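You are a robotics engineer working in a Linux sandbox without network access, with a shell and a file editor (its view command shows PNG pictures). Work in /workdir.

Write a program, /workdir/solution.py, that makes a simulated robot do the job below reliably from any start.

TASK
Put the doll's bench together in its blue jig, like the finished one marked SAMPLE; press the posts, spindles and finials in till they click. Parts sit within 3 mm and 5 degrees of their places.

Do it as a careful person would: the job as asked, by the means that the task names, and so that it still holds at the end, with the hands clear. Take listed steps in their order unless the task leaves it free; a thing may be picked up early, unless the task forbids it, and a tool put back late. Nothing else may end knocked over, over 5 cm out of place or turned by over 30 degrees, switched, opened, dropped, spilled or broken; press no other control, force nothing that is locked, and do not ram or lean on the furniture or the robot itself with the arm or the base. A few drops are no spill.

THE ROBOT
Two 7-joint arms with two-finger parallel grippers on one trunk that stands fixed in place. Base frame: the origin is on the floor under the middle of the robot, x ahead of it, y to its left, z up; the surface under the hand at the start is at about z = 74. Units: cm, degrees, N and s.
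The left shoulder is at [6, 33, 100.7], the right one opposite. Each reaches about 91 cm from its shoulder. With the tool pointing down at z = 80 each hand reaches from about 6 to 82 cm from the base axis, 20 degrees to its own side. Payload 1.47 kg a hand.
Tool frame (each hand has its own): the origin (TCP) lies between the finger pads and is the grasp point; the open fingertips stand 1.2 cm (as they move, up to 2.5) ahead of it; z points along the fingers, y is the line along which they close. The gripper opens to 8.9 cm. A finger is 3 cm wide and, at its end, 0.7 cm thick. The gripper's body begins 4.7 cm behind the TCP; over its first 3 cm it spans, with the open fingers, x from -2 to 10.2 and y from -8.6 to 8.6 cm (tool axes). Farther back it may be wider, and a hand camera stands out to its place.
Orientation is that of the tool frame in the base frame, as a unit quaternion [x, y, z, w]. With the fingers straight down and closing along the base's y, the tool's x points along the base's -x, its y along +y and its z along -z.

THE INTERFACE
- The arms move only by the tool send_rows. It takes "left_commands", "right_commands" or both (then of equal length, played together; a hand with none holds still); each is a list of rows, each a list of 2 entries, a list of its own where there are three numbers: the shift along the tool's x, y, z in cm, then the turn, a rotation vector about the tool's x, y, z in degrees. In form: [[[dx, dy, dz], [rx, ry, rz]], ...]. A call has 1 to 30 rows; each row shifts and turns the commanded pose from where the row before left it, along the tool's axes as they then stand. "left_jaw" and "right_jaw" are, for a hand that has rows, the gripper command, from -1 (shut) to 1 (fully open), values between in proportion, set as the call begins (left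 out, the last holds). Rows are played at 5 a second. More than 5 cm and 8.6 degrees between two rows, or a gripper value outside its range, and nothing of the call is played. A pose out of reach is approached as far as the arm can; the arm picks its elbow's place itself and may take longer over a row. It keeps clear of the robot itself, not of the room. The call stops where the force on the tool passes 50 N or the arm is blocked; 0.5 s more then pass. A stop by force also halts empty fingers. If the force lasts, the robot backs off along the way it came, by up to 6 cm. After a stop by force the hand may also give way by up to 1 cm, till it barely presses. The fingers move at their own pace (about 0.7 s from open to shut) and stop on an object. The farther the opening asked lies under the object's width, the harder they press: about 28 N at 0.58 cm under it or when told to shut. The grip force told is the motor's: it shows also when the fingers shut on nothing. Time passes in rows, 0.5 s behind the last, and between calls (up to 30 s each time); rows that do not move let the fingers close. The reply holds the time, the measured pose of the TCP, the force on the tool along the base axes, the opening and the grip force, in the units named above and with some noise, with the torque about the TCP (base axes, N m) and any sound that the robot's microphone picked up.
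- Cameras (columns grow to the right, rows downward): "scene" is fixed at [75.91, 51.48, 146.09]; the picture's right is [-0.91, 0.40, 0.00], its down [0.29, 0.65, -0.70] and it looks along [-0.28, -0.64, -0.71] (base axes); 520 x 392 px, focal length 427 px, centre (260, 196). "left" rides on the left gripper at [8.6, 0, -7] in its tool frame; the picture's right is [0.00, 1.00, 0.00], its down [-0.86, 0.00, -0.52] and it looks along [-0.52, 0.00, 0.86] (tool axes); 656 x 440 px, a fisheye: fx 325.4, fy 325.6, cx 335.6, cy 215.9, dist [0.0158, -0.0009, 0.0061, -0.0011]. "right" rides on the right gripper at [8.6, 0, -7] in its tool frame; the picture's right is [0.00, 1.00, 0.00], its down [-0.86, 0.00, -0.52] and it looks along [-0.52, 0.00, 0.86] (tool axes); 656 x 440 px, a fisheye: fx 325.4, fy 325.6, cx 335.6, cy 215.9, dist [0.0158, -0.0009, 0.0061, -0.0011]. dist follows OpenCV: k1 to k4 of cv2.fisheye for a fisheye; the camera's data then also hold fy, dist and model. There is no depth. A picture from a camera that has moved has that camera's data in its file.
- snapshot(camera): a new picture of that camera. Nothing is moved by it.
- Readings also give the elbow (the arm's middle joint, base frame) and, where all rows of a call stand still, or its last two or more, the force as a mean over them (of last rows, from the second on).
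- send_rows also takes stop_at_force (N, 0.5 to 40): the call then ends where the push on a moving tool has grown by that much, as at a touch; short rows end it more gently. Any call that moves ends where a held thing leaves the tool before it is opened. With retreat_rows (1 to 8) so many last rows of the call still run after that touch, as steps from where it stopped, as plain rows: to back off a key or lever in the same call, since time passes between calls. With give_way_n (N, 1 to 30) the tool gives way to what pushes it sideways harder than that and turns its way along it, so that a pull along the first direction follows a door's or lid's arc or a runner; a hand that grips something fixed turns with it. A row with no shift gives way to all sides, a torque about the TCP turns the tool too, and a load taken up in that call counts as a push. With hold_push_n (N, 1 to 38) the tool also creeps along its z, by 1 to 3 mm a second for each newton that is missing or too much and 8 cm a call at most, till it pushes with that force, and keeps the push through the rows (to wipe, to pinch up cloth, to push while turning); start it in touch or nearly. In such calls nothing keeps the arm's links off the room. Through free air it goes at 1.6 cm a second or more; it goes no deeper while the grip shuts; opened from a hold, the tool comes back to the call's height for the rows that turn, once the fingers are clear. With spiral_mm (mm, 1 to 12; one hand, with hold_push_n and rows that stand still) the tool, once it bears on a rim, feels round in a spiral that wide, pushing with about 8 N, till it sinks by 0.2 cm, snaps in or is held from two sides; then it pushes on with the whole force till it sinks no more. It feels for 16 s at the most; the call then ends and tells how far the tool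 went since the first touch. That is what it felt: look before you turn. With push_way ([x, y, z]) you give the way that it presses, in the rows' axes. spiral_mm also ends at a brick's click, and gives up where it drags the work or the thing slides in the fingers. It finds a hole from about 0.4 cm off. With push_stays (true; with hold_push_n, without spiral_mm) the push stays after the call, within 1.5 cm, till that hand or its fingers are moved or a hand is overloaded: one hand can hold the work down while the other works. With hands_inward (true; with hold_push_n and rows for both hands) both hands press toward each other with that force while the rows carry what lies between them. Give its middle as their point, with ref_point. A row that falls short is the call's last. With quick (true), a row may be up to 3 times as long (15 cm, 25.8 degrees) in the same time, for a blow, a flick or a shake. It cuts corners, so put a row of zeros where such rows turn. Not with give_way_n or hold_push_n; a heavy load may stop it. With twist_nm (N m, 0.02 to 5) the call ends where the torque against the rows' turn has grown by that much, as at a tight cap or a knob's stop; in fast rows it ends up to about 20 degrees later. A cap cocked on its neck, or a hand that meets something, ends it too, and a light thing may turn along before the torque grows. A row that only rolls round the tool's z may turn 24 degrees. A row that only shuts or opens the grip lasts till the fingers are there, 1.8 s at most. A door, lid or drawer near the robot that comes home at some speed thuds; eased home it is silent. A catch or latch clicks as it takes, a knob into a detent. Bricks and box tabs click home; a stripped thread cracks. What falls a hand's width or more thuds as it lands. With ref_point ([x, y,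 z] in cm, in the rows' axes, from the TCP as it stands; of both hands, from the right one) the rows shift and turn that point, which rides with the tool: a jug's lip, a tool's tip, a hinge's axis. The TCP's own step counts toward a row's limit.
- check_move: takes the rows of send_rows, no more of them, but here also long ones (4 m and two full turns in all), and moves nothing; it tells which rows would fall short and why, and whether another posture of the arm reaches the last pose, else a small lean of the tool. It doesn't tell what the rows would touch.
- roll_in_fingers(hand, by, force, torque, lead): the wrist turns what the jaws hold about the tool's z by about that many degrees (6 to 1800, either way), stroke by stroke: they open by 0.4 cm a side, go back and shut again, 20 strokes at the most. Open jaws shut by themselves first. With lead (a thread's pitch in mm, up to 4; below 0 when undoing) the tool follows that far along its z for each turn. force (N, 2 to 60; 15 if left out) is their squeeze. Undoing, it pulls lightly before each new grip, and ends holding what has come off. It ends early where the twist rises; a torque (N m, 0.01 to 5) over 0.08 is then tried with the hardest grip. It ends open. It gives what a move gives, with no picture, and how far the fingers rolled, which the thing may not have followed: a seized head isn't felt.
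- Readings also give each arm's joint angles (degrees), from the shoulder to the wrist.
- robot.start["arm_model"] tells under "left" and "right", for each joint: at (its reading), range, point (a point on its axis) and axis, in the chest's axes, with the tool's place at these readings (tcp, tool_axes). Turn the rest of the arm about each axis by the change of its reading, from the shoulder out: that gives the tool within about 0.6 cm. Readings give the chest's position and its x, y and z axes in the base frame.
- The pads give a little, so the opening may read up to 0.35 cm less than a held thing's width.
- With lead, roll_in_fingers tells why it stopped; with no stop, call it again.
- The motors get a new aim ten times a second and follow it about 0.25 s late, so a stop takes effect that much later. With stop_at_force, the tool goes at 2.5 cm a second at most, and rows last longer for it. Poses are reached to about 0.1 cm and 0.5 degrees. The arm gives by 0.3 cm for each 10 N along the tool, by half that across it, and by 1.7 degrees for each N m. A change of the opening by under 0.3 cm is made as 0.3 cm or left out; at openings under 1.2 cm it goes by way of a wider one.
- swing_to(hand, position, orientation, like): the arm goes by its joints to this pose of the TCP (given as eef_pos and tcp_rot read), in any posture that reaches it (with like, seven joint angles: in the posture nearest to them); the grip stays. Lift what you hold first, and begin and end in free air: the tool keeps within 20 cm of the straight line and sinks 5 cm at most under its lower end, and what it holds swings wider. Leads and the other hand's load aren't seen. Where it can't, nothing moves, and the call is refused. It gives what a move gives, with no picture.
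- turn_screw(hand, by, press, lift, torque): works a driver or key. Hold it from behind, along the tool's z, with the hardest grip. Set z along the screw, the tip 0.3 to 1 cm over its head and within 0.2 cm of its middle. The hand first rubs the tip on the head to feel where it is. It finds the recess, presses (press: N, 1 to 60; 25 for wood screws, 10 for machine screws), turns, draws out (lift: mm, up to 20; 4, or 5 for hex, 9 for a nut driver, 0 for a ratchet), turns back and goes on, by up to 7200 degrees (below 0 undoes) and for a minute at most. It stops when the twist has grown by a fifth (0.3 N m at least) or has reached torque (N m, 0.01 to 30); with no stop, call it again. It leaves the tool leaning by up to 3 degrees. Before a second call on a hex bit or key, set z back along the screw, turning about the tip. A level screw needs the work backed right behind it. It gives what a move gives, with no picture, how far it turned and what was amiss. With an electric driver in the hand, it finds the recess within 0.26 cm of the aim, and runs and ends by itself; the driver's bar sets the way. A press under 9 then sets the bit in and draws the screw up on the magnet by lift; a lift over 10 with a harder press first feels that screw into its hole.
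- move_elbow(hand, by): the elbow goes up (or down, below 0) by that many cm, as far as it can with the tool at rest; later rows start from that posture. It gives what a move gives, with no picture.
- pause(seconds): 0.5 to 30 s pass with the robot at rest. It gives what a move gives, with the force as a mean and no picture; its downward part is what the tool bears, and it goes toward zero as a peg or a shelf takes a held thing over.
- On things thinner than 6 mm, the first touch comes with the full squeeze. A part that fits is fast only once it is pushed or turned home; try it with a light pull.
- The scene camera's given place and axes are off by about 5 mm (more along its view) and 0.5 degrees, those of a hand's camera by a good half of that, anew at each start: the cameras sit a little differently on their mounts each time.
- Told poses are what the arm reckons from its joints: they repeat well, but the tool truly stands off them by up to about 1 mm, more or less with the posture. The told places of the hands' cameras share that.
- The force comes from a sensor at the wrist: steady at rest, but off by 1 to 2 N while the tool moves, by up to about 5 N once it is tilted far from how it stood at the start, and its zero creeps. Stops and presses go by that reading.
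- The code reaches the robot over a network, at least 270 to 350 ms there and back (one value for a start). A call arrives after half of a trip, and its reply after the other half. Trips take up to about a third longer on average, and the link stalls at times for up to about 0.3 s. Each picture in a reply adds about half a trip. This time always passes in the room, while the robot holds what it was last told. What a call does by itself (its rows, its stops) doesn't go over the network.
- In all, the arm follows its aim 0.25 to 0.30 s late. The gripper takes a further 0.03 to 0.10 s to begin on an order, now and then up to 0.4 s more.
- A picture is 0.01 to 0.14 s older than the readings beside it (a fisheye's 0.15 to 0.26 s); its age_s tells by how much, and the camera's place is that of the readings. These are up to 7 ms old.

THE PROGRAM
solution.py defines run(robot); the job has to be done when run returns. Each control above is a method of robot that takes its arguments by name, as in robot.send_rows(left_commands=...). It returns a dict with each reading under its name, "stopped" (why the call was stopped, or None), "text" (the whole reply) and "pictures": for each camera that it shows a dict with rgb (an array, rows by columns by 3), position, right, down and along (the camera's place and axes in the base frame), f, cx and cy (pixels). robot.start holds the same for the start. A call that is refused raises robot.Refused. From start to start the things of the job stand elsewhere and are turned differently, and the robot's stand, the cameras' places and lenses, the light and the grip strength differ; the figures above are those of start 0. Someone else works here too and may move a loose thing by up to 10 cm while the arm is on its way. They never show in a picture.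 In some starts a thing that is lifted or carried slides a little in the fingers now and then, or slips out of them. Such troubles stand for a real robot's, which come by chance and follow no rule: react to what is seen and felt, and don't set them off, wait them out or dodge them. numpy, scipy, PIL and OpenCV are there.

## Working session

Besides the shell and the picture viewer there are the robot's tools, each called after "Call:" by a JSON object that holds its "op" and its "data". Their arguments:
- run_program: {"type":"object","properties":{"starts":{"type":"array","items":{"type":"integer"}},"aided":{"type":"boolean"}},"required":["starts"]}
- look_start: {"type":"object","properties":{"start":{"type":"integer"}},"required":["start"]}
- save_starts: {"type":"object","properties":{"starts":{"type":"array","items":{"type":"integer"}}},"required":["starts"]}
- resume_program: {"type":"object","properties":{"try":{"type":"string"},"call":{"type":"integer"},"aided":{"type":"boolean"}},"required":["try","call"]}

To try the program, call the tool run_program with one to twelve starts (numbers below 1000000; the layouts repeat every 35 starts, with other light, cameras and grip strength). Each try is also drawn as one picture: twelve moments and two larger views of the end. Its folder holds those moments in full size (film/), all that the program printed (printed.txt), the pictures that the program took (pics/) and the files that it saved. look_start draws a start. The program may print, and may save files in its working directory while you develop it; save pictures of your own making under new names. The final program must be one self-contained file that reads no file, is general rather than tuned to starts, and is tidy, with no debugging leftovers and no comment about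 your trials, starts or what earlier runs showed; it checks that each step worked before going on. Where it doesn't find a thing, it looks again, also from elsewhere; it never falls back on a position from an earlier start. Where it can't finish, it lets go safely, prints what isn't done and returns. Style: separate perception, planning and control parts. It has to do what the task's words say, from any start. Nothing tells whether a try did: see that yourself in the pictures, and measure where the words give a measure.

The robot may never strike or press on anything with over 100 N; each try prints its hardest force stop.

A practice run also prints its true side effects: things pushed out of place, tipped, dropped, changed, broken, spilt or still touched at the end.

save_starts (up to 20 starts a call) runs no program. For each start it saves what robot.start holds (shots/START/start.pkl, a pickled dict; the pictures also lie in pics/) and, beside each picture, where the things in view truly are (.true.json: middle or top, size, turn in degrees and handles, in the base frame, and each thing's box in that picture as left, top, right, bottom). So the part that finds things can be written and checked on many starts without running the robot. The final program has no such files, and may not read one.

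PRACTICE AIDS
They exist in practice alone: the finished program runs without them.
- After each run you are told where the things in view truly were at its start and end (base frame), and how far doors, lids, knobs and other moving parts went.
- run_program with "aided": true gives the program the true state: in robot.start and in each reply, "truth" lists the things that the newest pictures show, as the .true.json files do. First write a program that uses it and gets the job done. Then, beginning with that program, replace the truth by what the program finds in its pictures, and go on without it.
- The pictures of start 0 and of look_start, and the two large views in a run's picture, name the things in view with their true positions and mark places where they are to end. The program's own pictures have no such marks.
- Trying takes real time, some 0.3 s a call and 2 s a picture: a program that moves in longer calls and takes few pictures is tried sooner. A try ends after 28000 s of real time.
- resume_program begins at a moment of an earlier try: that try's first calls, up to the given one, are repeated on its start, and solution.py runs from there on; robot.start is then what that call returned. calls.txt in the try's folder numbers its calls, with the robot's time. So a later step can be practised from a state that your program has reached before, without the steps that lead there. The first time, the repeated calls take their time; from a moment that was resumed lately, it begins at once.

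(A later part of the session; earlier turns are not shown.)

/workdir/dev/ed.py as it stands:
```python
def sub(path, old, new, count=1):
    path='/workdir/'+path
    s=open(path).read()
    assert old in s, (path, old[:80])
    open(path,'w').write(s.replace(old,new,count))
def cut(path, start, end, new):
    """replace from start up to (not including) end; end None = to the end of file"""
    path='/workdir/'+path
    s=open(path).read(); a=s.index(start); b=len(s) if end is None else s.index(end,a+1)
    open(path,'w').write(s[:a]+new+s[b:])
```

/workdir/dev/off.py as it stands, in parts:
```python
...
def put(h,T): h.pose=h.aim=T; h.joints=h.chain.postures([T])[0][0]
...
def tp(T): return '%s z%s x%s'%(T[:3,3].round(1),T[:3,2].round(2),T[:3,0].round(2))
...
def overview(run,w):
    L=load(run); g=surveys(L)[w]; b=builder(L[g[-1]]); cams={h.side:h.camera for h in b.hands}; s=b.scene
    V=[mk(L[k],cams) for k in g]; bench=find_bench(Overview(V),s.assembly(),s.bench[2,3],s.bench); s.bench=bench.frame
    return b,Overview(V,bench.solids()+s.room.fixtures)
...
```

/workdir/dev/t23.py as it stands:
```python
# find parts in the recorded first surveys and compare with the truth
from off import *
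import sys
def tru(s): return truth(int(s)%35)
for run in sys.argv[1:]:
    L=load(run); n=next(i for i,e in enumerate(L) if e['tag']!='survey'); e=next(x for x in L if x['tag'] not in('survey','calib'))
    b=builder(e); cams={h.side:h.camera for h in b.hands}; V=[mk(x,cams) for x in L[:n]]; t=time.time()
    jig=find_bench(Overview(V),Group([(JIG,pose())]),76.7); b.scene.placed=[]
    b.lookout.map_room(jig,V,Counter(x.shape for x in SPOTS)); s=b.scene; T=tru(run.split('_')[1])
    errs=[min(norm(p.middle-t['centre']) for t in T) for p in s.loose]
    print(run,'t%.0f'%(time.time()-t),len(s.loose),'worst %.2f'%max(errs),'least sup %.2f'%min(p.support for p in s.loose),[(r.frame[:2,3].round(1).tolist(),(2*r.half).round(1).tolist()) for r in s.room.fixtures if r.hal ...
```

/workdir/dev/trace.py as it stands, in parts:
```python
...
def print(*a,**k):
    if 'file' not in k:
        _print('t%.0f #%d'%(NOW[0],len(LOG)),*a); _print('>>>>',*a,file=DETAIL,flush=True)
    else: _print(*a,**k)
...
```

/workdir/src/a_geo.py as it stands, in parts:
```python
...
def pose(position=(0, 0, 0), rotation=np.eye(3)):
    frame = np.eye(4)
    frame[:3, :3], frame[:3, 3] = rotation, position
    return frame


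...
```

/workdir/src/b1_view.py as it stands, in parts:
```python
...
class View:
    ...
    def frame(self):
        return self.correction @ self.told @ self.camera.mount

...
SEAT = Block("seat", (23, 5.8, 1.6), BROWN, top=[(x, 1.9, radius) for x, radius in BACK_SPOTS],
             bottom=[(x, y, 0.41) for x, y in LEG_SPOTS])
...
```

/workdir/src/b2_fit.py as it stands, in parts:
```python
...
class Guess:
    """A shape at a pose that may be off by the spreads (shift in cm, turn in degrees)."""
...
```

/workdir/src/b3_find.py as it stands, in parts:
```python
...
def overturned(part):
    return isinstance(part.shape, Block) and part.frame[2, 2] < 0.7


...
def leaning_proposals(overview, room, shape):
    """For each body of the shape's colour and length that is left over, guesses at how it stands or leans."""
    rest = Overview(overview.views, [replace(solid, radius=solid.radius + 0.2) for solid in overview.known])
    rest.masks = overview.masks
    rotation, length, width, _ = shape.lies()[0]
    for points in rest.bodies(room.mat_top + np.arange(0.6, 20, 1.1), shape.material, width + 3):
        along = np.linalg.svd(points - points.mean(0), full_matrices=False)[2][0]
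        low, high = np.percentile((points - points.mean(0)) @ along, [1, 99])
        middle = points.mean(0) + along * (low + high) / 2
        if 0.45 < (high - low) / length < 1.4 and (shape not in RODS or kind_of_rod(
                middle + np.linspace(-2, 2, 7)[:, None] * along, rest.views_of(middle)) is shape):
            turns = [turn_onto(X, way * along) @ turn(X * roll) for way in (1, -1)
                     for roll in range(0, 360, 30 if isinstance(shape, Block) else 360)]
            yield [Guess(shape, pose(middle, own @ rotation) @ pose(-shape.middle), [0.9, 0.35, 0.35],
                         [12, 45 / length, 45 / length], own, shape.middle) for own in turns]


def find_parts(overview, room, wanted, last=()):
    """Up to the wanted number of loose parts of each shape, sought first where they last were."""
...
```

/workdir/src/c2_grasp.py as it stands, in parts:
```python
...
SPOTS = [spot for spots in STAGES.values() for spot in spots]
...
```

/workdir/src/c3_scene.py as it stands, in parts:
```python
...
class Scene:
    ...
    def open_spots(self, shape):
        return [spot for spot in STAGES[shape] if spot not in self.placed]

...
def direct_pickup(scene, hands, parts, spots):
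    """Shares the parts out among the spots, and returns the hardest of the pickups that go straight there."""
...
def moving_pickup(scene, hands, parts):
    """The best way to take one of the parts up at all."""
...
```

```bash
cd /workdir/dev && python3 - <<'EOF'
from ed import *
p='../src/b3_find.py'
sub(p,"""            yield [Guess(shape, pose(middle, own @ rotation) @ pose(-shape.middle), [0.9, 0.35, 0.35],
                         [12, 45 / length, 45 / length], own, shape.middle) for own in turns]""",
"""            unseen = (length - 1 - high + low) / 2
            yield [Guess(shape, pose(middle + slide * along, own @ rotation) @ pose(-shape.middle),
                         [0.9, 0.35, 0.35], [12, 45 / length, 45 / length], own, shape.middle)
                   for own in turns for slide in ((-unseen, unseen) if unseen > 0.7 else (0,))]""")
EOF
OMP_NUM_THREADS=1 timeout 550 python3 t31.py "27_121:[1,2,3]"; cat ../src/c2_grasp.py
```

```text
27_121 1 t7 MB 537 missing 0
27_121 2 t7 MB 581 missing 0
27_121 3 t7 MB 587 missing 0
    seat [56.5 11.5 82.4] tilt 32 sup 0.77 [([53.7, 12.3, 80.7], 31)]
# ======================================================================================
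# Planning: where the parts go, and how to hold them
# ======================================================================================

APPROACH = 3.5      # height from which a hand comes down on a part
HOVER = 2.0         # height over its hole at which a part arrives
MEETING_PLACES = np.array([[50.0, 0, 104], [60.0, 0, 104]])     # where parts change hands
ENTRY = 0.35        # how deep a peg has to be in its hole before it is let go


@dataclass(eq=False)
class Spot:
    """A part's place in the jig's frame, and how deep it goes in."""
    shape: object
    frame: np.ndarray
    depth: float
    base: tuple             # the shapes by which the place is told
    clicks: bool = False

    def frames(self, bench):
        """The poses in which the part fits."""
        spins = {SEAT: [0], RAIL: [0, 180]}.get(self.shape, AZIMUTHS)
        return np.array([bench @ self.frame @ pose(rotation=turn(Z * spin)) for spin in spins])

    def nearest(self, bench, frame):
        """The pose in which the part fits with the least turn from the one that it has."""
        if isinstance(self.shape, Block):
            return min(self.frames(bench), key=lambda own: distance(own, frame)[1])
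        return pose(place(bench, self.frame[:3, 3]),
                    turn_onto(frame[:3, 2], bench[:3, 2]) @ frame[:3, :3])

    def mating_points(self):
        """Where, in the part's frame, it first meets what it goes into or onto."""
        if isinstance(self.shape, Lathe):
            return np.zeros((1, 3))
        return self.shape.bottom[[0, -1]] * [1, 1, 0] - Z * self.shape.half[2]


BACK = (SEAT, POST, SPINDLE, RAIL)
STAGES = {
    LEG: [Spot(LEG, pose([x, y, -1.35]), 3.05, (JIG,)) for x, y in LEG_SPOTS],
    SEAT: [Spot(SEAT, pose([0, 0, 7.3]), 1.05, (JIG, LEG))],
    POST: [Spot(POST, pose([x, 1.9, 7.05]), 1.05, BACK, True) for x, _ in BACK_SPOTS[::6]],
    SPINDLE: [Spot(SPINDLE, pose([x, 1.9, 7.05]), 1.05, BACK, True) for x, _ in BACK_SPOTS[1:6]],
    RAIL: [Spot(RAIL, pose([0, 1.9, 16.4]), 0.85, BACK)],
    FINIAL: [Spot(FINIAL, pose([x, 1.9, 16.9]), 0.8, BACK[1:], True) for x, _ in BACK_SPOTS[::6]],
}
SPOTS = [spot for spots in STAGES.values() for spot in spots]


class Grip(NamedTuple):
    hold: np.ndarray    # the tool's pose in the part's frame
    width: float        # where the fingers meet the part
    opening: float      # with which they come and go
    cost: float


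def grip_width(shape):
    if isinstance(shape, Block):
        return 2 * shape.half[1]
    return 2 * shape.radius_at(shape.length - np.linspace(0.5, 2.6, 22)).max()


def lie_of(part):
    """How a part lies, or would lie: (rotation, length, width, height)."""
    if isinstance(part.shape, Lathe):
        return part.shape.lies()[0]
    return max(part.shape.lies(), key=lambda lie: lie[0][2] @ part.frame[2, :3])


def pick_frames(part):
    """The frames of a part that are alike, as far as holding it goes."""
    if isinstance(part.shape, Block):
        return part.frame[None]
    if stands(part):
        return np.array([part.frame @ pose(rotation=turn(Z * spin)) for spin in AZIMUTHS])
    axis = part.frame[:3, 2]
    return pose(part.frame[:3, 3], axes_from(np.cross(Z, axis), axis))[None]


def floor_hold(shape, lie, anchor, rotation, opening, lift=0.1, inset=1.1):
    """The hold on a lying part that has the lowest fingertip corner just above the floor.

    The anchor, which comes between the pads near that corner, and the tool's rotation are given
    with x along the part, z up and the origin in its middle.
    """
    up = rotation[2]
    corner = [-1.55 * np.sign(up[0]), -(opening / 2 + 0.75) * np.sign(up[1]), fingertip(opening)]
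    at = X * -inset * np.clip(4 * up[0], -1, 1)
    at[2] = (anchor[2] + up @ (corner - at) + lie[3] / 2 - lift) / up[2]
    return pose(shape.middle, lie[0].T) @ pose(anchor - rotation @ at, rotation)


def working_grips(shape, standing=False):
    """Grips in which a part can be put in its place, if it stands or lies the right way up."""
    width, lie = grip_width(shape), shape.lies()[0]
    opening = width + 1.2
    if standing:
        leans = {25: 0, 10: 0.1, 40: 0.6, 55: 1.6, -10: 0.4, -25: 0.8, -40: 1.3, -55: 1.8, -70: 2.4}
        return [Grip(pose(Z * max(shape.length - 1.3, 2.3), pointing(0, lean)) @ pose(-1.5 * Z),
                     width, opening, cost) for lean, cost in leans.items()]
    if isinstance(shape, Block):
        options = [(off, lean, lie[3] - bite, 0.0, abs(off) / 6 + abs(lean) / 40 + 1 / bite)
                   for off, lean in product((0, -2, 2, -4, 4), (0, -15, 15, -30, 30, -42, 42))
                   for bite in ((1.2, 0.9, 0.6) if shape is SEAT else (2.2,))]
    elif shape is FINIAL:
        options = [(off, lean, 0.1, 0.0, (lean / 8) ** 2)
                   for off, lean in ((1.0, 0), (0.8, -8), (0.7, -12), (0.9, 8))]
    else:
        options = [(2.9, lean, 0.1, 1.1, 1 + abs(lean + 30) / 30) for lean in (0, -15, -30, -45)]
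    return [Grip(floor_hold(shape, lie, X * off, rotation, opening, lift, inset), width, opening, cost)
            for off, lean, lift, inset, cost in options
            for rotation in (pointing(0, lean), pointing(180, -lean))]


def carrying_grips(part):
    """Grips that are good enough for moving a part to a handier place."""
    shape, lie, grips = part.shape, lie_of(part), []
    if stands(part):
        return working_grips(shape, True)
    _, length, across, height = lie
    leans, skews = range(-45, 46, 15), range(-90, 90, 15) if shape is FINIAL else [0]
    places = [*product([0], leans), (-1.1, 0), (1.1, 0)] if shape is FINIAL else product(
        length * np.array([0, -0.15, 0.15, -0.36, 0.36]), leans)
    lifts = np.arange(0.1, height - 1.0, 0.6) if isinstance(shape, Block) else [0.1]
    tilts = [(0, 1.2), *product(range(-40, 41, 5), [0.7])]
    for (off, lean), skew, lift, (tilt, play) in product(places, skews, lifts, tilts):
        rotation = turn(Z * skew) @ turn(X * tilt) @ pointing(0, lean)
        cosine, sine = np.cos(np.radians(tilt)), abs(np.sin(np.radians(tilt)))
        if isinstance(shape, Block):
            unreached = lift + 1.05 * sine
            width, top = across * cosine + (height - unreached) * sine, height
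        else:
            width = across + (length - across) * abs(np.sin(np.radians(skew)))
            unreached, top = 0.0, across * (1 + sine) / 2
        opening = round(4 * (width + play)) / 4
        bite = top - lift - (opening / 2 + 0.75 + width / 2) * sine
        cost = 0.6 / max(bite, 0.01) + abs(skew) / 45 + abs(lean) / 40 + abs(tilt) / 15 + 1.2 - play
        cost += length / 4 - abs(off) / 2 if overturned(part) else abs(off) * across / 12
        if bite > 0.25:
            grips += [Grip(floor_hold(shape, lie, heading(skew) * off + Z * unreached / 2, own, opening, lift),
                           width, opening, cost)
                      for own in (rotation, rotation @ turn(Z * 180))]
    return grips


class Shove(NamedTuple):
    way: np.ndarray
    contact: np.ndarray     # the point of the part that is pushed
    stroke: float
    motion: np.ndarray      # shift and turn of the part, as for the function of that name
    pivot: np.ndarray

    def frames(self, start):
        """The poses through which the part is expected to go."""
        return np.array([motion(self.motion * share, self.pivot) @ start for share in (0, 0.3, 0.6, 1)])


def shoves(part):
    """The ways of shoving a lying part straight on, or of swinging it round by one end."""
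    rotation, length, width, _ = lie_of(part)
    along = unit(part.frame[:3, :3] @ rotation[0] * [1, 1, 0])
    for angle, stroke in product(range(0, 360, 30 if part.shape is FINIAL else 90), (2.5, 5, 9)):
        way, (cosine, sine, _) = turn(Z * angle) @ along, heading(angle)
        contact = part.middle - way * np.hypot(cosine * length, sine * width) / 2
        yield Shove(way, contact, stroke, np.append(way * stroke, 0 * Z), part.middle)
        for off in np.array([-0.35, 0.35]) * length if angle % 180 and stroke < 0.3 * length else ():
            yield Shove(way, contact + along * off, stroke, np.append(0 * Z, Z * sine * stroke / (1.7 * off)),
                        part.middle - 0.7 * off * along)


def shoving_poses(shove, height):
    """Tool poses with the shut fingers ready behind a part of this height, and their costs."""
    finger = box_skin([-1.5, -0.8, -4], [1.5, 0.8, 0], 0.3)[:, :3] + fingertip(0) * Z
    axes, poses, costs = turn(Z * bearing(shove.way)), [], []
    for spin, ahead, aside in product(range(0, 360, 90), range(-45, 46, 15), range(-60, 61, 20)):
        rotation = turn(X * aside) @ turn(-Y * ahead) @ pointing(spin)
        points = finger @ rotation.T
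        middle = points[:, 2].min() - 0.2 + height / 2
        front, low = points[points[:, 2] < middle + height / 2, 0].max(), points[points[:, 2] < middle + 0.1]
        overhang, face = front - low[:, 0].max(), low[low[:, 0] > low[:, 0].max() - 0.25, 1]
        if overhang < 0.45 * height:
            for side in np.linspace(face.min(), face.max(), 7)[1:-1]:
                poses.append(pose(shove.contact, axes) @ pose(-np.array([front + 0.6, side, middle]), rotation))
                costs.append(3 * overhang / height + abs(aside) / 40 + abs(side - face.mean()) + 1 / (np.ptp(face) + 0.4))
    return np.array(poses), np.array(costs)


def backed(tool):
    """The pose from which a hand reaches for a part that the other one holds out."""
    return tool @ pose(-5 * Z)


def grip_costs(chain, frames, grips, obstacles, rises):
    """For each grip (rows) on a part in each of the frames (columns), what the tool's pose costs."""
    costs = np.zeros((len(grips), len(frames)))
    for opening in {grip.opening for grip in grips}:
        rows = [k for k, grip in enumerate(grips) if grip.opening == opening]
        poses = frames[None] @ np.array([grips[k].hold for k in rows])[:, None]
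        costs[rows] = rate(chain, poses.reshape(-1, 4, 4), gripper_skin(opening), obstacles,
                           0.2, rises).reshape(len(rows), -1)
    return costsTraceback (most recent call last):
  File "<stdin>", line 3, in <module>
  File "/workdir/dev/ed.py", line 3, in sub
    s=open(path).read()
      ~~~~^^^^^^
FileNotFoundError: [Errno 2] No such file or directory: '/workdir/../src/b3_find.py'
```

```bash
cd /workdir && cat src/c3_scene.py
```

```text
class Pickup(NamedTuple):
    cost: float
    hand: object = None
    part: Guess = None
    grip: Grip = None
    tool: np.ndarray = None
    spot: Spot = None       # None if the part is only to be moved

    def __bool__(self):
        return bool(np.isfinite(self.cost))


@dataclass
class Scene:
    """All that is known about the table."""
    bench: np.ndarray = None    # the jig's frame
    room: Room = None
    loose: list = field(default_factory=list)
    placed: list = field(default_factory=list)
    clicked: list = field(default_factory=list)
    doubtful: Spot = None       # counted as placed, but yet to be looked at

    def assembly(self, shapes=(JIG, *STAGES), without=None):
        """The jig and the parts in it, or those of them that have one of the shapes."""
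        members = [(JIG, pose())] + [(spot.shape, spot.frame) for spot in self.placed if spot is not without]
        return Group([member for member in members if member[0] in shapes])

    def open_spots(self, shape):
        return [spot for spot in STAGES[shape] if spot not in self.placed]

    def next_spot(self, shape):
        """The spot whose turn it is, if it is one for this shape."""
        spot = next(spot for spot in SPOTS if spot not in self.placed)
        return spot if spot.shape is shape else None

    def unplace(self, spot):
        self.placed, self.clicked = ([own for own in spots if own is not spot] for spots in (self.placed, self.clicked))
        self.doubtful = None

    def unpressed(self):
        return [spot for spot in self.placed if spot.clicks and spot not in self.clicked]

    def things(self, without=None):
        loose = [solid for part in self.loose if part is not without for solid in part.solids(0.15)]
        return self.assembly().solids(self.bench) + loose

    def obstacles(self, without=None, sunk=0.0):
        return self.room.solids(sunk) + self.things(without)

    def forecast(self, shape):
        """The scene as it will be when parts of this shape have their turn."""
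        earlier = list(STAGES)[:list(STAGES).index(shape)]
        return replace(self, loose=[part for part in self.loose if part.shape not in earlier],
                       placed=[spot for spot in SPOTS if spot.shape in earlier or spot in self.placed])


def place_costs(scene, hand, spot, grips):
    """For each grip (rows) and each way in which the part fits (columns), the cost of placing it."""
    short = spot.depth - ENTRY if spot.shape is FINIAL else 0.0
    return grip_costs(hand.chain, spot.frames(scene.bench), grips, scene.obstacles(),
                      (short, spot.depth + HOVER))


def pick_costs(scene, hand, part, grips):
    obstacles = scene.obstacles(part, 0.25) + ([] if part.shape is FINIAL else part.solids())
    return grip_costs(hand.chain, pick_frames(part), grips, obstacles, (0, 1.2, APPROACH))


def cheapest_pickup(hand, part, grips, costs, spot=None):
    costs = costs + np.array([grip.cost for grip in grips])[:, None]
    row, column = np.unravel_index(costs.argmin(), costs.shape)
    return Pickup(costs.min(), hand, part, grips[row], pick_frames(part)[column] @ grips[row].hold, spot)


def direct_pickup(scene, hands, parts, spots):
    """Shares the parts out among the spots, and returns the hardest of the pickups that go straight there."""
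    best = {pair: Pickup(np.inf) for pair in product(range(len(parts)), range(len(spots)))}
    for hand, standing in product(hands, {stands(part) for part in parts}):
        grips = working_grips(spots[0].shape, standing)
        picks = {n: pick_costs(scene, hand, part, grips) for n, part in enumerate(parts)
                 if stands(part) == standing and not overturned(part)}
        for k, spot in enumerate(spots) if np.isfinite(list(picks.values())).any() else ():
            places = place_costs(scene, hand, spot, grips).min(1, keepdims=True)
            for n, costs in picks.items():
                option = cheapest_pickup(hand, parts[n], grips, costs + places, spot)
                best[n, k] = min(best[n, k], option, key=lambda pickup: pickup.cost)
    table = np.reshape([min(pickup.cost, 50) for pickup in best.values()], (len(parts), -1))
    chosen = [best[pair] for pair in zip(*linear_sum_assignment(table))]
    return max(filter(None, chosen), key=lambda pickup: pickup.cost, default=Pickup(np.inf))


def moving_pickup(scene, hands, parts):
    """The best way to take one of the parts up at all."""
    options = [Pickup(np.inf)]
    for hand, part in product(hands, parts):
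        grips = carrying_grips(part)
        options.append(cheapest_pickup(hand, part, grips, pick_costs(scene, hand, part, grips)))
    return min(options, key=lambda pickup: pickup.cost)


def early_pickup(scene, hands, current):
    """A part that has to be moved before its turn, because the growing bench would hem it in."""
    for part in scene.loose:
        if part.shape is not current and not stands(part):
            future = scene.forecast(part.shape)
            if not direct_pickup(future, hands, [part], scene.open_spots(part.shape)):
                now = moving_pickup(scene, hands, [part])
                if now.cost < moving_pickup(future, hands, [part]).cost - 0.5:
                    return now
    return Pickup(np.inf)


def clearing_pickup(scene, hands, part):
    """The pickup of a neighbour that is all that keeps the hands from a part."""
    for other in scene.loose:
        if other is not part and clearances([part.frame], part_skin(part.shape, pose()), other.solids()) < 2.9:
            without = replace(scene, loose=[own for own in scene.loose if own is not other])
            pickup = moving_pickup(without, hands, [part]) and moving_pickup(scene, hands, [other])
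            if pickup:
                return pickup
    return Pickup(np.inf)


def shoving_plans(scene, hands, part):
    """Ways (cost, hand, its poses before and after) to shove a part to where it can be taken, best first."""
    start, skin = pick_frames(part)[0], part_skin(part.shape, pose())
    fixed = replace(scene, loose=list(filter(stands, scene.loose))).obstacles(sunk=0.45)
    options = [shove for shove in shoves(part) for room in [clearances(shove.frames(start), skin, fixed)]
               if room.min() > min(room[0], 0) - 0.2]
    if not options:
        return []
    frames = np.array([shove.frames(start)[-1] for shove in options])
    grips = sorted(carrying_grips(part), key=lambda grip: grip.cost)[:80]
    others = scene.obstacles(part, 0.1)
    later = np.min([grip_costs(hand.chain, frames, grips, scene.obstacles(part, 0.25), (0, APPROACH))
                    for hand in hands], (0, 1)).clip(0, 12)
    later += norm((frames @ np.append(part.shape.middle, 1))[:, :3] - MEETING_PLACES[0]) / 3
    later -= clearances(frames, skin, scene.room.fixtures + scene.things(part))
    plans = []
    for k, hand in product(np.argsort(later), hands):
        poses, costs = shoving_poses(options[k], lie_of(part)[3])
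        stroke = pose(options[k].way * (options[k].stroke + 0.6)) - pose()
        costs += rate(hand.chain, poses, gripper_skin(0), others + part.solids(), 0.15, (0, 1.5, APPROACH))
        for share in (0.3, 0.6, 1):
            live = np.isfinite(costs)
            costs[live] += rate(hand.chain, poses[live] + share * stroke, gripper_skin(0), others, 0.15) / 3
        plans += [(later[k] + costs[n] / 2, hand, poses[n], poses[n] + stroke) for n in cheapest(costs, 1)]
        if len(plans) > 5:
            break
    return sorted(plans, key=lambda plan: plan[0])


def resting_frames(scene, shape, lie):
    """Poses in which a part would lie free and flat in front of the robot."""
    rotation, length, width, height = lie
    corner = np.array([length / 2 + 1.5, width / 2 + 2.5, 0])
    around, frames = box_skin(-corner, corner, 1.2), []
    for x, y, yaw in product(range(38, 67, 4), range(-36, 37, 6), range(0, 360, 45)):
        frame = pose([x, y, 0], turn(Z * yaw))
        floor = scene.room.floor(place(frame, around[:, :3]))
        if np.ptp(floor) == 0:
            frames.append(shifted(frame, Z * (floor[0] + height / 2)))
    free = clearances(frames, around, scene.room.fixtures + scene.things()) > 1.5
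    return np.array(frames)[free] @ pose(rotation @ -shape.middle, rotation)


def follow_up_costs(scene, hands, shape, frames):
    """What it would cost to take a part from each of these resting poses to its place."""
    best, grips = np.full(len(frames), np.inf), working_grips(shape)
    for hand in hands:
        places = np.min([place_costs(scene, hand, spot, grips).min(1)
                         for spot in scene.open_spots(shape)], 0) + [grip.cost for grip in grips]
        for k in cheapest(places, 6):
            costs = grip_costs(hand.chain, frames, [grips[k]], scene.obstacles(sunk=0.25), (0, APPROACH))
            best = np.minimum(best, places[k] + costs[0])
    return best


def put_down_poses(scene, hand):
    """Where to lay down what the hand holds: tool poses, their costs and the part's frames.

    Where the gripper is in the way, the part is let go a little higher, a rod with one end raised.
    """
    shape, grip, lie = hand.load.shape, hand.load.grip, hand.load.lie
    frames = resting_frames(scene, shape, lie)
    later = np.minimum(follow_up_costs(scene.forecast(shape), (hand, hand.other), shape, frames), 20)
    later += norm(frames[:, :2, 3] - MEETING_PLACES[0, :2]) / 50
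    later += 2 * (shape is SPINDLE) * (frames[:, 2, 3] < scene.room.mat_top)    # it shows best on the mat
    spins = [0] if isinstance(shape, Block) else [0, 180]
    ways = [(drop, 0) for drop in (0.0, 0.5, 1.0, 1.5)] + [(0, slope) for slope in (15, 30, 45) if shape in RODS]
    options = list(product(np.argsort(later, kind="stable")[:150], spins, ways))
    held = np.array([shifted(frames[k], Z * drop) @ pose(rotation=turn(-Y * slope) @ turn(Z * spin))
                     for k, spin, (drop, slope) in options])
    costs = grip_costs(hand.chain, held, [grip], scene.obstacles(sunk=0.25), (0, APPROACH))[0]
    costs += [later[k] + 6 * drop + slope / 8 for k, _, (drop, slope) in options]
    return held @ grip.hold, costs, [frames[k] for k, _, _ in options]


def poking_poses(scene, hand, points, leans, edge, obstacles=()):
    """Tool poses with the middle or the lower edge of the shut fingertips on the points, and costs."""
    options = list(product(points, leans, AZIMUTHS))
    poses = np.array([pose(point, pointing(azimuth, lean))
                      @ pose([-1.55 * edge * np.sign(lean), 0, -fingertip(0)])
                      for point, lean, azimuth in options])
    costs = rate(hand.chain, poses, gripper_skin(0), scene.obstacles(), 0.2, (0.8, HOVER))
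    if obstacles:
        costs[clearances(poses, gripper_skin(0), obstacles) < 1.5] = np.inf
    return poses, costs + [(lean / (30 if edge else 12)) ** 2 for _, lean, _ in options]


def pressing_plans(scene, hands, spot):
    """Ways (cost, hand, its pose, the other hand's pose or None) to press a part in, best first.

    A push beyond the legs would tip the bench, so the other hand then holds down its far end.
    """
    top = place(scene.bench @ spot.frame, Z * (spot.shape.length + 0.2))
    x = spot.frame[0, 3]
    y, z = (1.9, 17.7) if spot.shape is FINIAL else (-0.8, 8.1)
    rests = place(scene.bench, [[-np.sign(x) * off, y, z] for off in (4, 6.5)])
    plans = []
    for hand in hands:
        poses, costs = poking_poses(scene, hand, [top], range(-30, 31, 10), False)
        if abs(x) < LEG_SPOTS[-1][0]:
            plans += [(costs[k], hand, poses[k], None) for k in cheapest(costs, 3)]
            continue
        away = unit(top - rests[0])
        for k in cheapest(costs + poses[:, :3, 2] @ away - poses[:, :3, 0] @ away / 2, 5):
            arm = arm_solids(hand.chain, hand.chain.postures(poses[[k]])[0][0], poses[k], 0)
            holds, more = poking_poses(scene, hand.other, rests, range(-45, 46, 15), True, arm)
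            plans += [(costs[k] + more[n], hand, poses[k], holds[n]) for n in cheapest(more, 1)]
    return sorted(plans, key=lambda plan: plan[0])


def sight_costs(scene, spot, part, poses, gap, blockers):
    """For each tool pose, how badly its camera would see a part go into its spot, and the bench."""
    heights = np.linspace(0.2, part.solids()[0].half[2], 4)
    points = place(part.frame, np.vstack([spot.mating_points() + Z * height for height in heights]))
    marks = np.vstack([place(solid.frame, box_skin(-solid.half - 0.2, solid.half + 0.2, 4)[:, :3])
                       for solid in scene.assembly({JIG, SEAT, RAIL} & set(spot.base)).solids(scene.bench)])
    row = Group([(other.shape, other.frame) for other in scene.placed if other.frame[2, 3] == spot.frame[2, 3]])
    blockers = blockers + scene.things()
    return (5 * (1 - in_sight(poses, gap, points, blockers, row.solids(scene.bench, 0.6)))
            + 0.6 / (0.15 + in_sight(poses, gap, marks, blockers + part.solids())))


def hand_over_plans(scene, hand):
    """Ways (cost, the load's frame, grip) in which the other hand can take the load, best first."""
    shape, hold, taker, obstacles = hand.load.shape, hand.load.grip.hold, hand.other, scene.obstacles()
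    turns = product(range(0, 360, 30), range(-90, 91, 30), range(0, 360, 30))
    rotations = [turn(Z * yaw) @ turn(Y * pitch) @ turn(X * roll) for yaw, pitch, roll in turns]
    frames = np.array([pose(middle - rotation @ shape.middle, rotation)
                       for middle, rotation in product(MEETING_PLACES, rotations)])
    frames = frames[(frames @ hold)[:, 2, 2] < 0.1]
    giving = rate(hand.chain, frames @ hold, hand.skin(), obstacles, 2.0)
    frames, giving = frames[np.isfinite(giving)], giving[np.isfinite(giving)]
    grips = [grip for grip in working_grips(shape) if clearances(
        [grip.hold, backed(grip.hold)], gripper_skin(grip.opening + 1.5), gripper_solids(hold, hand.gap + 2)).min() > 1]
    if not grips or not len(frames):
        return []
    later = np.min([place_costs(scene.forecast(shape), taker, spot, grips).min(1)
                    for spot in scene.open_spots(shape)], 0).clip(0, 10) + [grip.cost for grip in grips]
    plans = []
    for k in cheapest(later, 8):
        tools, skin = frames @ grips[k].hold, gripper_skin(grips[k].opening)
        costs = later[k] + giving + rate(taker.chain, tools, skin, obstacles, 2.0) + 2 * tools[:, 2, 2]
        for n in cheapest(costs, 3):
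            arm = arm_solids(hand.chain, hand.chain.postures([frames[n] @ hold])[0][0], frames[n] @ hold, hand.gap)
            if np.isfinite(rate(taker.chain, [tools[n], backed(tools[n])], skin, arm, 0.8)).all():
                plans.append((costs[n], frames[n], grips[k]))
    return sorted(plans, key=lambda plan: plan[0])
```

```bash
cd /workdir/dev && python3 - <<'EOF'
from ed import *
p='src/b3_find.py'
sub(p,"""            yield [Guess(shape, pose(middle, own @ rotation) @ pose(-shape.middle), [0.9, 0.35, 0.35],
                         [12, 45 / length, 45 / length], own, shape.middle) for own in turns]""",
"""            unseen = (length - 1 - high + low) / 2
            yield [Guess(shape, pose(middle + slide * along, own @ rotation) @ pose(-shape.middle),
                         [0.9, 0.35, 0.35], [12, 45 / length, 45 / length], own, shape.middle)
                   for own in turns for slide in ((-unseen, unseen) if unseen > 0.7 else (0,))]""")
EOF
cat > t32.py <<'EOF'
from off import *
for run,w in (('27_121',3),):
    b,o=overview(run,w); s=b.scene
    for h in b.hands: put(h,h.rest); h.gap=8.9
    s.loose=find_parts(o,s.room,Counter(x.shape for x in SPOTS if x not in s.placed),s.loose)
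    P=[q for q in s.loose if q.shape is SEAT]; print(P[0].middle,P[0].support,P[0].frame.round(2),overturned(P[0]),s.bench.round(2))
    for p in (direct_pickup(s,b.hands,P,s.open_spots(SEAT)),moving_pickup(s,b.hands,P)):
        print(p.cost,p and (p.hand.side,tp(p.tool)))
EOF
OMP_NUM_THREADS=1 timeout 550 python3 t32.py
```

```text
[53.84 12.25 80.68] 0.990530303030303 [[ 0.82  0.28 -0.5  53.84]
 [-0.23  0.96  0.15 12.25]
 [ 0.53 -0.01  0.85 80.68]
 [ 0.    0.    0.    1.  ]] False [[-0.    1.   -0.   62.57]
 [-1.   -0.    0.    1.95]
 [ 0.    0.    1.   76.78]
 [ 0.    0.    0.    1.  ]]
1.6044651051709098 ('left', '[53.1 12.5 81.9] z[ 0.5  -0.15 -0.85] x[ 0.82 -0.23  0.53]')
0.9898801010279862 ('left', '[53.3 12.4 81.7] z[ 0.5  -0.15 -0.85] x[ 0.82 -0.23  0.53]')
```

```bash
cd /workdir/dev && ls ../runs | tail -30; (OMP_NUM_THREADS=1 timeout 570 python3 t23.py 26_78 26_80 26_85 26_86 26_91 26_92 > /tmp/a.txt 2>&1 &  OMP_NUM_THREADS=1 timeout 570 python3 t23.py 27_115 27_121 27_127 24_57 25_64 25_68 > /tmp/b.txt 2>&1; wait); cat /tmp/a.txt /tmp/b.txt | cut -c1-260
```

```text
021_start18
022_start18
023_start29
023_start33
023_start5
024_start43
024_start45
024_start46
024_start47
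024_start50
024_start51
024_start52
024_start56
024_start57
024_start62
024_start64
024_start68
025_start5
026_start78
026_start80
026_start85
026_start86
026_start91
026_start92
027_start115
027_start121
027_start122
027_start126
027_start127
027_start132
26_78 t13 15 worst 0.40 least sup 0.55 [([92.1, 6.6], [26.4, 10.4, 3.2]), ([87.3, 6.5], [12.0, 1.2, 3.8]), ([68.0, -24.3], [19.6, 2.0, 1.2]), ([55.1, 27.5], [16.2, 2.5, 1.5]), ([68.0, 27.9], [8.1, 2.0, 1.2]), ([55.1, -23.1], [8.1, 2.0, 1.2])]
26_80 t3 15 worst 0.20 least sup 0.72 [([97.0, -1.2], [26.4, 10.4, 3.2]), ([92.2, -0.6], [12.0, 1.2, 3.8]), ([68.0, -29.3], [19.6, 2.0, 1.2]), ([55.0, 22.5], [16.2, 2.5, 1.5]), ([55.0, -28.0], [8.1, 2.0, 1.2]), ([68.0, 22.9], [8.1, 2.0, 1.2])]
26_85 t3 15 worst 0.15 least sup 0.73 [([95.7, 1.3], [26.4, 10.4, 3.2]), ([91.0, -0.0], [12.0, 1.2, 3.8]), ([68.0, -24.4], [19.6, 2.0, 1.2]), ([55.1, 27.6], [16.2, 2.5, 1.5]), ([68.1, 28.0], [8.1, 2.0, 1.2]), ([55.1, -23.0], [8.1, 2.0, 1.2])]
26_86 t3 15 worst 0.14 least sup 0.74 [([95.1, -0.4], [26.4, 10.4, 3.2]), ([90.4, -1.4], [12.0, 1.2, 3.8]), ([67.9, -24.4], [19.6, 2.0, 1.2]), ([55.0, 27.6], [16.2, 2.5, 1.5]), ([68.0, 28.0], [8.1, 2.0, 1.2]), ([54.9, -23.0], [8.1, 2.0, 1.2])]
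26_91 t3 15 worst 0.49 least sup 0.70 [([96.0, -5.3], [26.4, 10.4, 3.2]), ([91.2, -5.1], [12.0, 1.2, 3.8]), ([67.9, -34.2], [19.6, 2.0, 1.2]), ([55.1, 17.6], [16.2, 2.5, 1.5]), ([68.1, 18.0], [8.1, 2.0, 1.2]), ([55.0, -32.9], [8.1, 2.0, 1.2])]
26_92 t3 15 worst 0.37 least sup 0.63 [([99.6, 9.1], [26.4, 10.4, 3.2]), ([94.8, 9.3], [12.0, 1.2, 3.8]), ([73.0, -19.2], [19.6, 2.0, 1.2]), ([60.0, 32.6], [16.2, 2.5, 1.5]), ([73.0, 32.9], [8.1, 2.0, 1.2]), ([60.0, -18.0], [8.1, 2.0, 1.2])]
27_115 t5 15 worst 0.22 least sup 0.74 [([68.0, -29.2], [19.6, 2.0, 1.2]), ([55.2, 22.6], [16.2, 2.5, 1.5]), ([55.0, -27.9], [8.1, 2.0, 1.2]), ([68.1, 23.0], [8.1, 2.0, 1.2])]
27_121 t3 15 worst 0.24 least sup 0.72 [([95.3, -0.4], [26.4, 10.4, 3.2]), ([90.6, -1.4], [12.0, 1.2, 3.8]), ([68.0, -24.3], [19.6, 2.0, 1.2]), ([55.2, 27.5], [16.2, 2.5, 1.5]), ([68.1, 27.9], [8.1, 2.0, 1.2]), ([55.0, -23.0], [8.1, 2.0, 1.2])]
27_127 t3 15 worst 0.14 least sup 0.68 [([99.7, 8.9], [26.4, 10.4, 3.2]), ([94.9, 9.1], [12.0, 1.2, 3.8]), ([73.0, -19.2], [19.6, 2.0, 1.2]), ([60.1, 32.5], [16.2, 2.5, 1.5]), ([73.1, 32.9], [8.1, 2.0, 1.2]), ([60.0, -17.8], [8.1, 2.0, 1.2])]
24_57 t5 15 worst 0.29 least sup 0.73 [([73.0, -19.4], [19.6, 2.0, 1.2]), ([60.0, 32.6], [16.2, 2.5, 1.5]), ([73.0, 33.0], [8.1, 2.0, 1.2]), ([60.0, -18.1], [8.1, 2.0, 1.2])]
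Traceback (most recent call last):
  File "/workdir/dev/t23.py", line 6, in <module>
    L=load(run); n=next(i for i,e in enumerate(L) if e['tag']!='survey'); e=next(x for x in L if x['tag'] not in('survey','calib'))
  File "/workdir/dev/show.py", line 4, in load
    f=open(d+'/log.pkl','rb'); L=pickle.load(f)
FileNotFoundError: [Errno 2] No such file or directory: '/workdir/runs/025_start64/log.pkl'
```

```bash
cd /workdir && cat src/c1_plan.py
```

```text
# ======================================================================================
# Planning
# ======================================================================================

WRIST_BACK, WRIST_OFFSET = 24.7, 7.6    # from the TCP back to the wrist, and across to joint 6
STRETCH = 63.9                          # longest usable span from shoulder to joint 6
ARM_RADIUS = 6.0
CAMERA_PLACE = np.array([8.6, 0, -7])   # in the tool frame
CAMERA_AXES = np.array([[0, 1, 0], [-0.86, 0, -0.52], [-0.52, 0, 0.86]]).T     # right, down, along
SIGHT = 24.0                            # angle from the tool's z at which the camera sees best
AZIMUTHS = np.arange(-180, 180, 15)
ROLL_LIMIT = 148.0                      # beyond this angle of joint 7 the arm throws its elbow


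class Chain:
    """Kinematics of one arm, for many poses at once."""

    def __init__(self, model, chest, chest_axes):
        axes = np.array(chest_axes, float).T
        self.rest = np.radians(model["at"])
        self.low, self.high = np.radians(model["range"]).T + np.radians([[5], [-5]])
        self.points = np.array(model["point"]) @ axes.T + chest
        self.axes = unit(np.array(model["axis"]) @ axes.T)
        self.tcp = axes @ model["tcp"] + chest
        self.tool = Rotation.from_matrix(axes @ np.array(model["tool_axes"]).T).as_matrix()
        self.shoulder = self.points[0]
        self.skews = [np.cross(np.eye(3), axis) for axis in self.axes]
        self.shunned = []   # tool poses at which something has just gone wrong

    def shun(self, frame):
        self.shunned = [frame, *self.shunned[:2]]

    def forward(self, joints):
        """TCP positions and rotations, and a point on and the direction of each joint's axis."""
        count = len(joints)
        rotation, offset = np.tile(np.eye(3), (count, 1, 1)), np.zeros((count, 3))
        points, axes = np.zeros((2, count, 7, 3))
        for j, skew in enumerate(self.skews):
            points[:, j] = rotation @ self.points[j] + offset
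            axes[:, j] = rotation @ self.axes[j]
            angle = (joints[:, j] - self.rest[j])[:, None, None]
            rotation = rotation @ (np.eye(3) + np.sin(angle) * skew
                                   + (1 - np.cos(angle)) * (skew @ skew))
            offset = points[:, j] - rotation @ self.points[j]
        return rotation @ self.tcp + offset, rotation @ self.tool, points, axes

    def descend(self, poses, joints, rounds, elbow_freedom=1.0):
        """Damped least squares from the given joints: the joints reached and the misses."""
        weight = np.array([1, 1, elbow_freedom, 1, 1, 1, 1])
        for _ in range(rounds):
            position, rotation, points, axes = self.forward(joints)
            twist = Rotation.from_matrix(poses[:, :3, :3] @ rotation.transpose(0, 2, 1))
            miss = np.hstack([(poses[:, :3, 3] - position) / 30, twist.as_rotvec()])
            slopes = np.concatenate([np.cross(axes, position[:, None] - points) / 30, axes], 2)
            slopes = slopes * weight[:, None]
            gram = slopes.transpose(0, 2, 1) @ slopes + 5e-4 * np.eye(6)
            step = (slopes @ np.linalg.solve(gram, miss[..., None]))[..., 0] * weight
            step *= np.minimum(1, 0.4 / np.maximum(np.abs(step).max(1, keepdims=True), 1e-9))
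            joints = np.clip(joints + step, self.low, self.high)
        return joints, 30 * np.linalg.norm(miss, axis=1)

    def span(self, poses):
        """Shortest distance from the shoulder to joint 6 with the tool at these poses."""
        along = poses[..., :3, 2]
        to_shoulder = self.shoulder - poses[..., :3, 3] + WRIST_BACK * along
        across = to_shoulder - (to_shoulder * along).sum(-1, keepdims=True) * along
        return np.linalg.norm(to_shoulder - WRIST_OFFSET * unit(across), axis=-1)

    def postures(self, poses):
        """An elbow-up posture for each pose and its strain (infinite where there is none)."""
        poses = np.asarray(poses)
        joints, strain = np.zeros((len(poses), 7)), np.full(len(poses), np.inf)
        span = self.span(poses)
        near = np.flatnonzero(span < STRETCH)
        if not len(near):
            return joints, strain
        wrist = poses[near, :3, 3] - WRIST_BACK * poses[near, :3, 2] - self.shoulder
        seeds = np.tile(np.radians([0, 20, 0, 100, 0, 50, 0]), (3, len(near), 1))
        seeds[..., 0] = np.arctan2(wrist[:, 1], wrist[:, 0]) * np.sign(self.axes[0, 2])
        seeds[..., 6] = np.radians([[-110], [0], [110]])
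        found, miss = self.descend(np.tile(poses[near], (3, 1, 1)), seeds.reshape(-1, 7), 26, 0.3)
        size = np.degrees(np.abs(found))
        cost = (size[:, 6] / 150) ** 4 + (size[:, 4] / 110) ** 4 + (size[:, 2] / 40) ** 2
        cost += np.maximum(size[:, 3] - 145, 0) / 20
        cost[(miss > 0.3) | (size[:, 6] > ROLL_LIMIT) | (size[:, 4] > 130)] = np.inf
        best = cost.reshape(3, -1).argmin(0) * len(near) + np.arange(len(near))
        joints[near] = found[best]
        strain[near] = cost[best] + (np.maximum(span[near] - 58, 0) / 5) ** 2
        return joints, strain

    def follows(self, joints, path, obstacles):
        """Whether the arm, starting from these joints, keeps to the path with its wrist in range."""
        postures = [joints]
        roll = max(abs(joints[6]) + 0.05, np.radians(ROLL_LIMIT + 6))
        for frame in path:
            (joints,), (miss,) = self.descend(frame[None], joints[None], 4)
            if miss > 0.3:
                (joints,), (miss,) = self.descend(frame[None], joints[None], 16)
            if miss > 0.8 or abs(joints[6]) > roll or abs(joints[4]) > np.radians(150):
                return False
            postures.append(joints)
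        room = self.elbow_room(np.array(postures), obstacles)
        return room.min() >= min(room[0] - 0.5, 0)

    def elbow_room(self, joints, obstacles):
        """For each posture, how far the arm from the elbow to the wrist keeps off the obstacles."""
        points = self.forward(joints)[2]
        arm = points[:, 3:4] + (points[:, 5:6] - points[:, 3:4]) * np.linspace(0, 1, 6)[:, None]
        return np.min([solid.distances(arm) for solid in obstacles], (0, 2)) - ARM_RADIUS

    def drawn_in(self, frame):
        """The pose, moved level towards the shoulder until it is within reach."""
        inward = unit((self.shoulder - frame[:3, 3]) * [1, 1, 0])
        for _ in range(6):
            frame = shifted(frame, inward * max(self.span(frame) - STRETCH + 0.3, 0))
        return frame


def box_skin(low, high, spacing, margin=0.0):
    """Points (x, y, z, margin) all over the faces of a box."""
    counts = [max(2, int(np.ceil((b - a) / spacing)) + 1) for a, b in zip(low, high)]
    index = np.indices(counts).reshape(3, -1).T
    index = index[((index == 0) | (index == np.array(counts) - 1)).any(1)]
    points = low + index / (np.array(counts) - 1) * np.subtract(high, low)
    return np.column_stack([points, np.full(len(points), margin)])


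def fingertip(gap):
    """How far the fingertips stand ahead of the TCP at this opening."""
    return np.sqrt(5.5 ** 2 - (gap / 2 - 0.9) ** 2) - 3.0


def gripper_skin(gap):
    """Balls (x, y, z, radius) in the tool frame that cover the gripper and its camera."""
    tip, pad = fingertip(gap), gap / 2
    knuckle = np.linspace([0, pad + 1.0, tip - 4.6, 1.0],
                          [0, 5.2 + 0.35 * gap, -4.3 - 0.3 * gap, 1.1], 5)
    finger = np.vstack([box_skin([-1.55, pad, tip - 1.0], [1.55, pad + 0.75, tip], 0.65),
                        box_skin([-1.55, pad, tip - 5.0], [1.55, pad + 1.5, tip - 1.0], 0.8),
                        knuckle + [0.6, 0, 0, 0], knuckle - [0.6, 0, 0, 0]])
    return np.vstack([finger, finger * [1, -1, 1, 1],
                      box_skin([-1.6, -4.6, -10], [2.7, 4.6, -5.5], 1.3, 1.0),
                      box_skin([-2.3, -3.6, -16], [2.3, 3.6, -10], 2.2, 1.9),
                      [[-4.3, y, z, 2.0] for y in (-1, 1) for z in (-9.3, -11.8)],
                      [[9.6, 0, -8.5, 2.7], [6.5, 0, -10.8, 1.6]],
                      [[0, 0, -18, 5.6], [0, 0, -22, 5.6], [0, 0, -26, 6.5]]])


def part_skin(shape, hold):
    """Balls in the tool frame that cover a held part."""
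    if isinstance(shape, Block):
        balls = box_skin(-shape.half, shape.half, 1.2)
    else:
        heights = np.arange(0.3, shape.length, 0.5)
        balls = np.column_stack([heights[:, None] * Z, shape.radius_at(heights)])
    return np.column_stack([place(inverse(hold), balls[:, :3]), balls[:, 3]])


def finger_solids(tool, gap):
    """Boxes round the fingers and the gripper's body, for telling what they hide."""
    tip, solids = fingertip(gap), [Solid(tool @ pose([0, 0, -7.5]), np.array([3.4, 6.0, 3.0]))]
    for side in (-1, 1):
        for middle, half in (([0, gap / 2 + 0.45, tip - 2.5], [1.6, 0.45, 2.55]),
                             ([0, gap / 2 + 0.85, tip - 3.0], [1.6, 0.75, 2.05]),
                             ([0, gap / 2 + 3.0, tip - 5.6], [1.7, 2.9, 1.7])):
            solids.append(Solid(tool @ pose(np.multiply(middle, [1, side, 1])), np.array(half)))
    return solids


def gripper_solids(tool, gap):
    """What a gripper, its camera and the wrist take up."""
    return [Solid.capsule(*place(tool, [-WRIST_BACK * Z, -16 * Z]), ARM_RADIUS),
            Solid.capsule(*place(tool, [[9.6, 0, -8.5], [5, 0, -11]]), 2.7), *finger_solids(tool, gap)]


def arm_solids(chain, joints, tool, gap):
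    """What an arm and its gripper take up."""
    corners = [*chain.forward(joints[None])[2][0, [1, 3, 5]], place(tool, -WRIST_BACK * Z)]
    return [Solid.capsule(a, b, ARM_RADIUS) for a, b in zip(corners, corners[1:])] + gripper_solids(tool, gap)


def clearances(poses, skin, obstacles):
    """For each tool pose, the least distance from the balls of the skin to any obstacle, up to 3."""
    def placed(frames, points):
        return points @ frames[:, :3, :3].transpose(0, 2, 1) + frames[:, None, :3, 3]

    poses = np.asarray(poses)
    least = np.full(len(poses), 3.0)
    cells, owners = np.unique(skin[:, :3] // 6, axis=0, return_inverse=True)
    clusters = [skin[owners.ravel() == k] for k in range(len(cells))]
    middles = np.array([balls[:, :3].mean(0) for balls in clusters])
    sizes = [(np.linalg.norm(balls[:, :3] - middle, axis=1) + balls[:, 3]).max()
             for balls, middle in zip(clusters, middles)]
    middles = placed(poses, middles)
    for solid in obstacles:
        near = solid.distances(middles) - sizes < least[:, None]
        for k in np.flatnonzero(near.any(0)):
            which, balls = near[:, k], clusters[k]
            room = solid.distances(placed(poses[which], balls[:, :3])) - balls[:, 3]
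            least[which] = np.minimum(least[which], room.min(1))
    return least


def rate(chain, poses, skin, obstacles, least=0.2, rises=(0.0,)):
    """What each tool pose costs in strain and tight fit; infinite where it can't be taken.

    The poses must also be open to the arm when raised by each of the rises.
    """
    poses = np.asarray(poses)
    costs = np.zeros(len(poses))
    for frame in chain.shunned:
        costs += 2 * (norm(poses[:, :3, 3] - frame[:3, 3]) < 7) * (turn_angles(poses, frame) < 25)
    raised = [poses + (pose(Z * rise) - pose()) for rise in rises]
    for frames in raised:
        costs[chain.span(frames) >= STRETCH] = np.inf
    for frames in raised:
        live = np.flatnonzero(np.isfinite(costs))
        room = clearances(frames[live], skin, obstacles)
        costs[live] += np.where(room >= least, 0.5 / (np.maximum(room, 0) + 0.2), np.inf) / len(rises)
    for frames in raised[:1] + raised[1:][-1:]:
        live = np.flatnonzero(np.isfinite(costs))
        joints, strain = chain.postures(frames[live])
        strain[chain.elbow_room(joints, obstacles) < 1.5] = np.inf
        costs[live] += strain / min(len(rises), 2)
    return costs


def cheapest(costs, count):
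    """Indices of the lowest finite costs."""
    return [k for k in np.argsort(costs)[:count] if np.isfinite(costs[k])]


def viewpoints(target, tilts, distances):
    """Tool poses whose camera sees the target, from all round at these tilts from plumb."""
    poses = []
    for azimuth, tilt, reach in product(AZIMUTHS, tilts, distances):
        eye = target - reach * pointing(azimuth, tilt)[:, 2]
        for rotation in (pointing(azimuth, tilt - SIGHT), pointing(azimuth + 180, -tilt - SIGHT)):
            poses.append(pose(eye - rotation @ CAMERA_PLACE, rotation))
    return np.array(poses)


def sight_lines(poses, points):
    """For each tool pose: its camera's place, and the rays from there to each of the points."""
    eyes = (poses[:, :3, :3] @ CAMERA_PLACE + poses[:, :3, 3])[:, None]
    return eyes, points - eyes


def in_sight(poses, gap, points, blockers, backdrops=()):
    """For each tool pose, the share of the points that its camera has in the picture and in the open.

    Points in line with one of the backdrops would not stand out, and don't count.
    """
    eyes, rays = sight_lines(poses, points)
    local = rays @ poses[:, :3, :3]
    seen = (np.abs(unit(local) @ CAMERA_AXES - Z) < [0.75, 0.52, 0.6]).all(-1)
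    for solid in finger_solids(pose(), gap):
        seen &= ~solid.hides(CAMERA_PLACE, CAMERA_PLACE + local)
    for solid in blockers:
        seen &= ~solid.hides(eyes, points)
    for solid in backdrops:
        seen &= ~solid.hides(eyes, points + 12 * unit(rays))
    return seen.mean(1)


def wrist_turns(start, goal, count):
    """The two ways of turning the tool from one rotation to another, the shorter first."""
    tilts, spins = [], []
    for rotation in (start, goal):
        tilt = turn_onto(-Z, rotation[:, 2])
        tilts.append(turn_vector(tilt))
        spins.append(bearing(-(tilt.T @ rotation)[:, 0]))
    short = (spins[1] - spins[0] + 180) % 360 - 180
    for spin in (short, short - np.copysign(360, short)):
        steps = max(count, int((abs(spin) + np.linalg.norm(tilts[1] - tilts[0])) / 7.5) + 1)
        yield [turn(tilts[0] + (tilts[1] - tilts[0]) * t) @ pointing(spins[0] + spin * t)
               for t in np.arange(steps + 1) / steps]


def routes(chain, start, goal):
    """Paths from start to goal: straight, then over the top, then backing out and in as well."""
    count = int(distance(start, goal)[0] / 4) + 1
    turns = list(wrist_turns(start[:3, :3], goal[:3, :3], count))
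    for backs, rotations in product(((0, 0), (12, 0), (0, 12), (12, 12)), turns):
        out, into = (shifted(end, -back * end[:3, 2] * [1, 1, 0]) for end, back in zip((start, goal), backs))
        if any(back and end[2, 2] < -0.9 for end, back in zip((start, goal), backs)):
            continue
        top = max(start[2, 3], goal[2, 3])
        for first, last in [(start[2, 3], goal[2, 3])] + [(top + up,) * 2 for up in (0, 3, 6, 10, 15, 21)]:
            line = np.linspace([*out[:2, 3], first], [*into[:2, 3], last], len(rotations))
            path = [start]
            for corner in [out, *(chain.drawn_in(pose(*p)) for p in zip(line, rotations)), into, goal]:
                if max(distance(path[-1], corner)) > 1e-3:
                    path += between(path[-1], corner)
            yield path


def find_route(chain, joints, start, goal, skin, obstacles):
    """Poses that lead from start to goal clear of the obstacles, or None; close ones if it is tight."""
    ends, tight = clearances([start, goal], skin, obstacles), None
    for path in routes(chain, start, goal) if ends[1] > 0 else ():
        fine = np.array([start] + [p for a, b in zip(path, path[1:]) for p in between(a, b, 1.5, 4)])
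        moved = np.transpose([norm(fine[:, :3, 3] - end[:3, 3]) + turn_angles(fine, end) / 10
                              for end in (start, goal)])
        wanted = (ends - 0.15 + 0.12 * np.maximum(moved - 4, 0)).min(1)
        room = clearances(fine, skin, obstacles)
        roomy, passable = ((room >= np.minimum(wanted, most)).all() for most in (2.0, 0.8))
        if (roomy or passable and not tight) and chain.follows(joints, path[1:], obstacles):
            if roomy:
                return path[1:]
            tight = list(fine[1:])
    return tight
```

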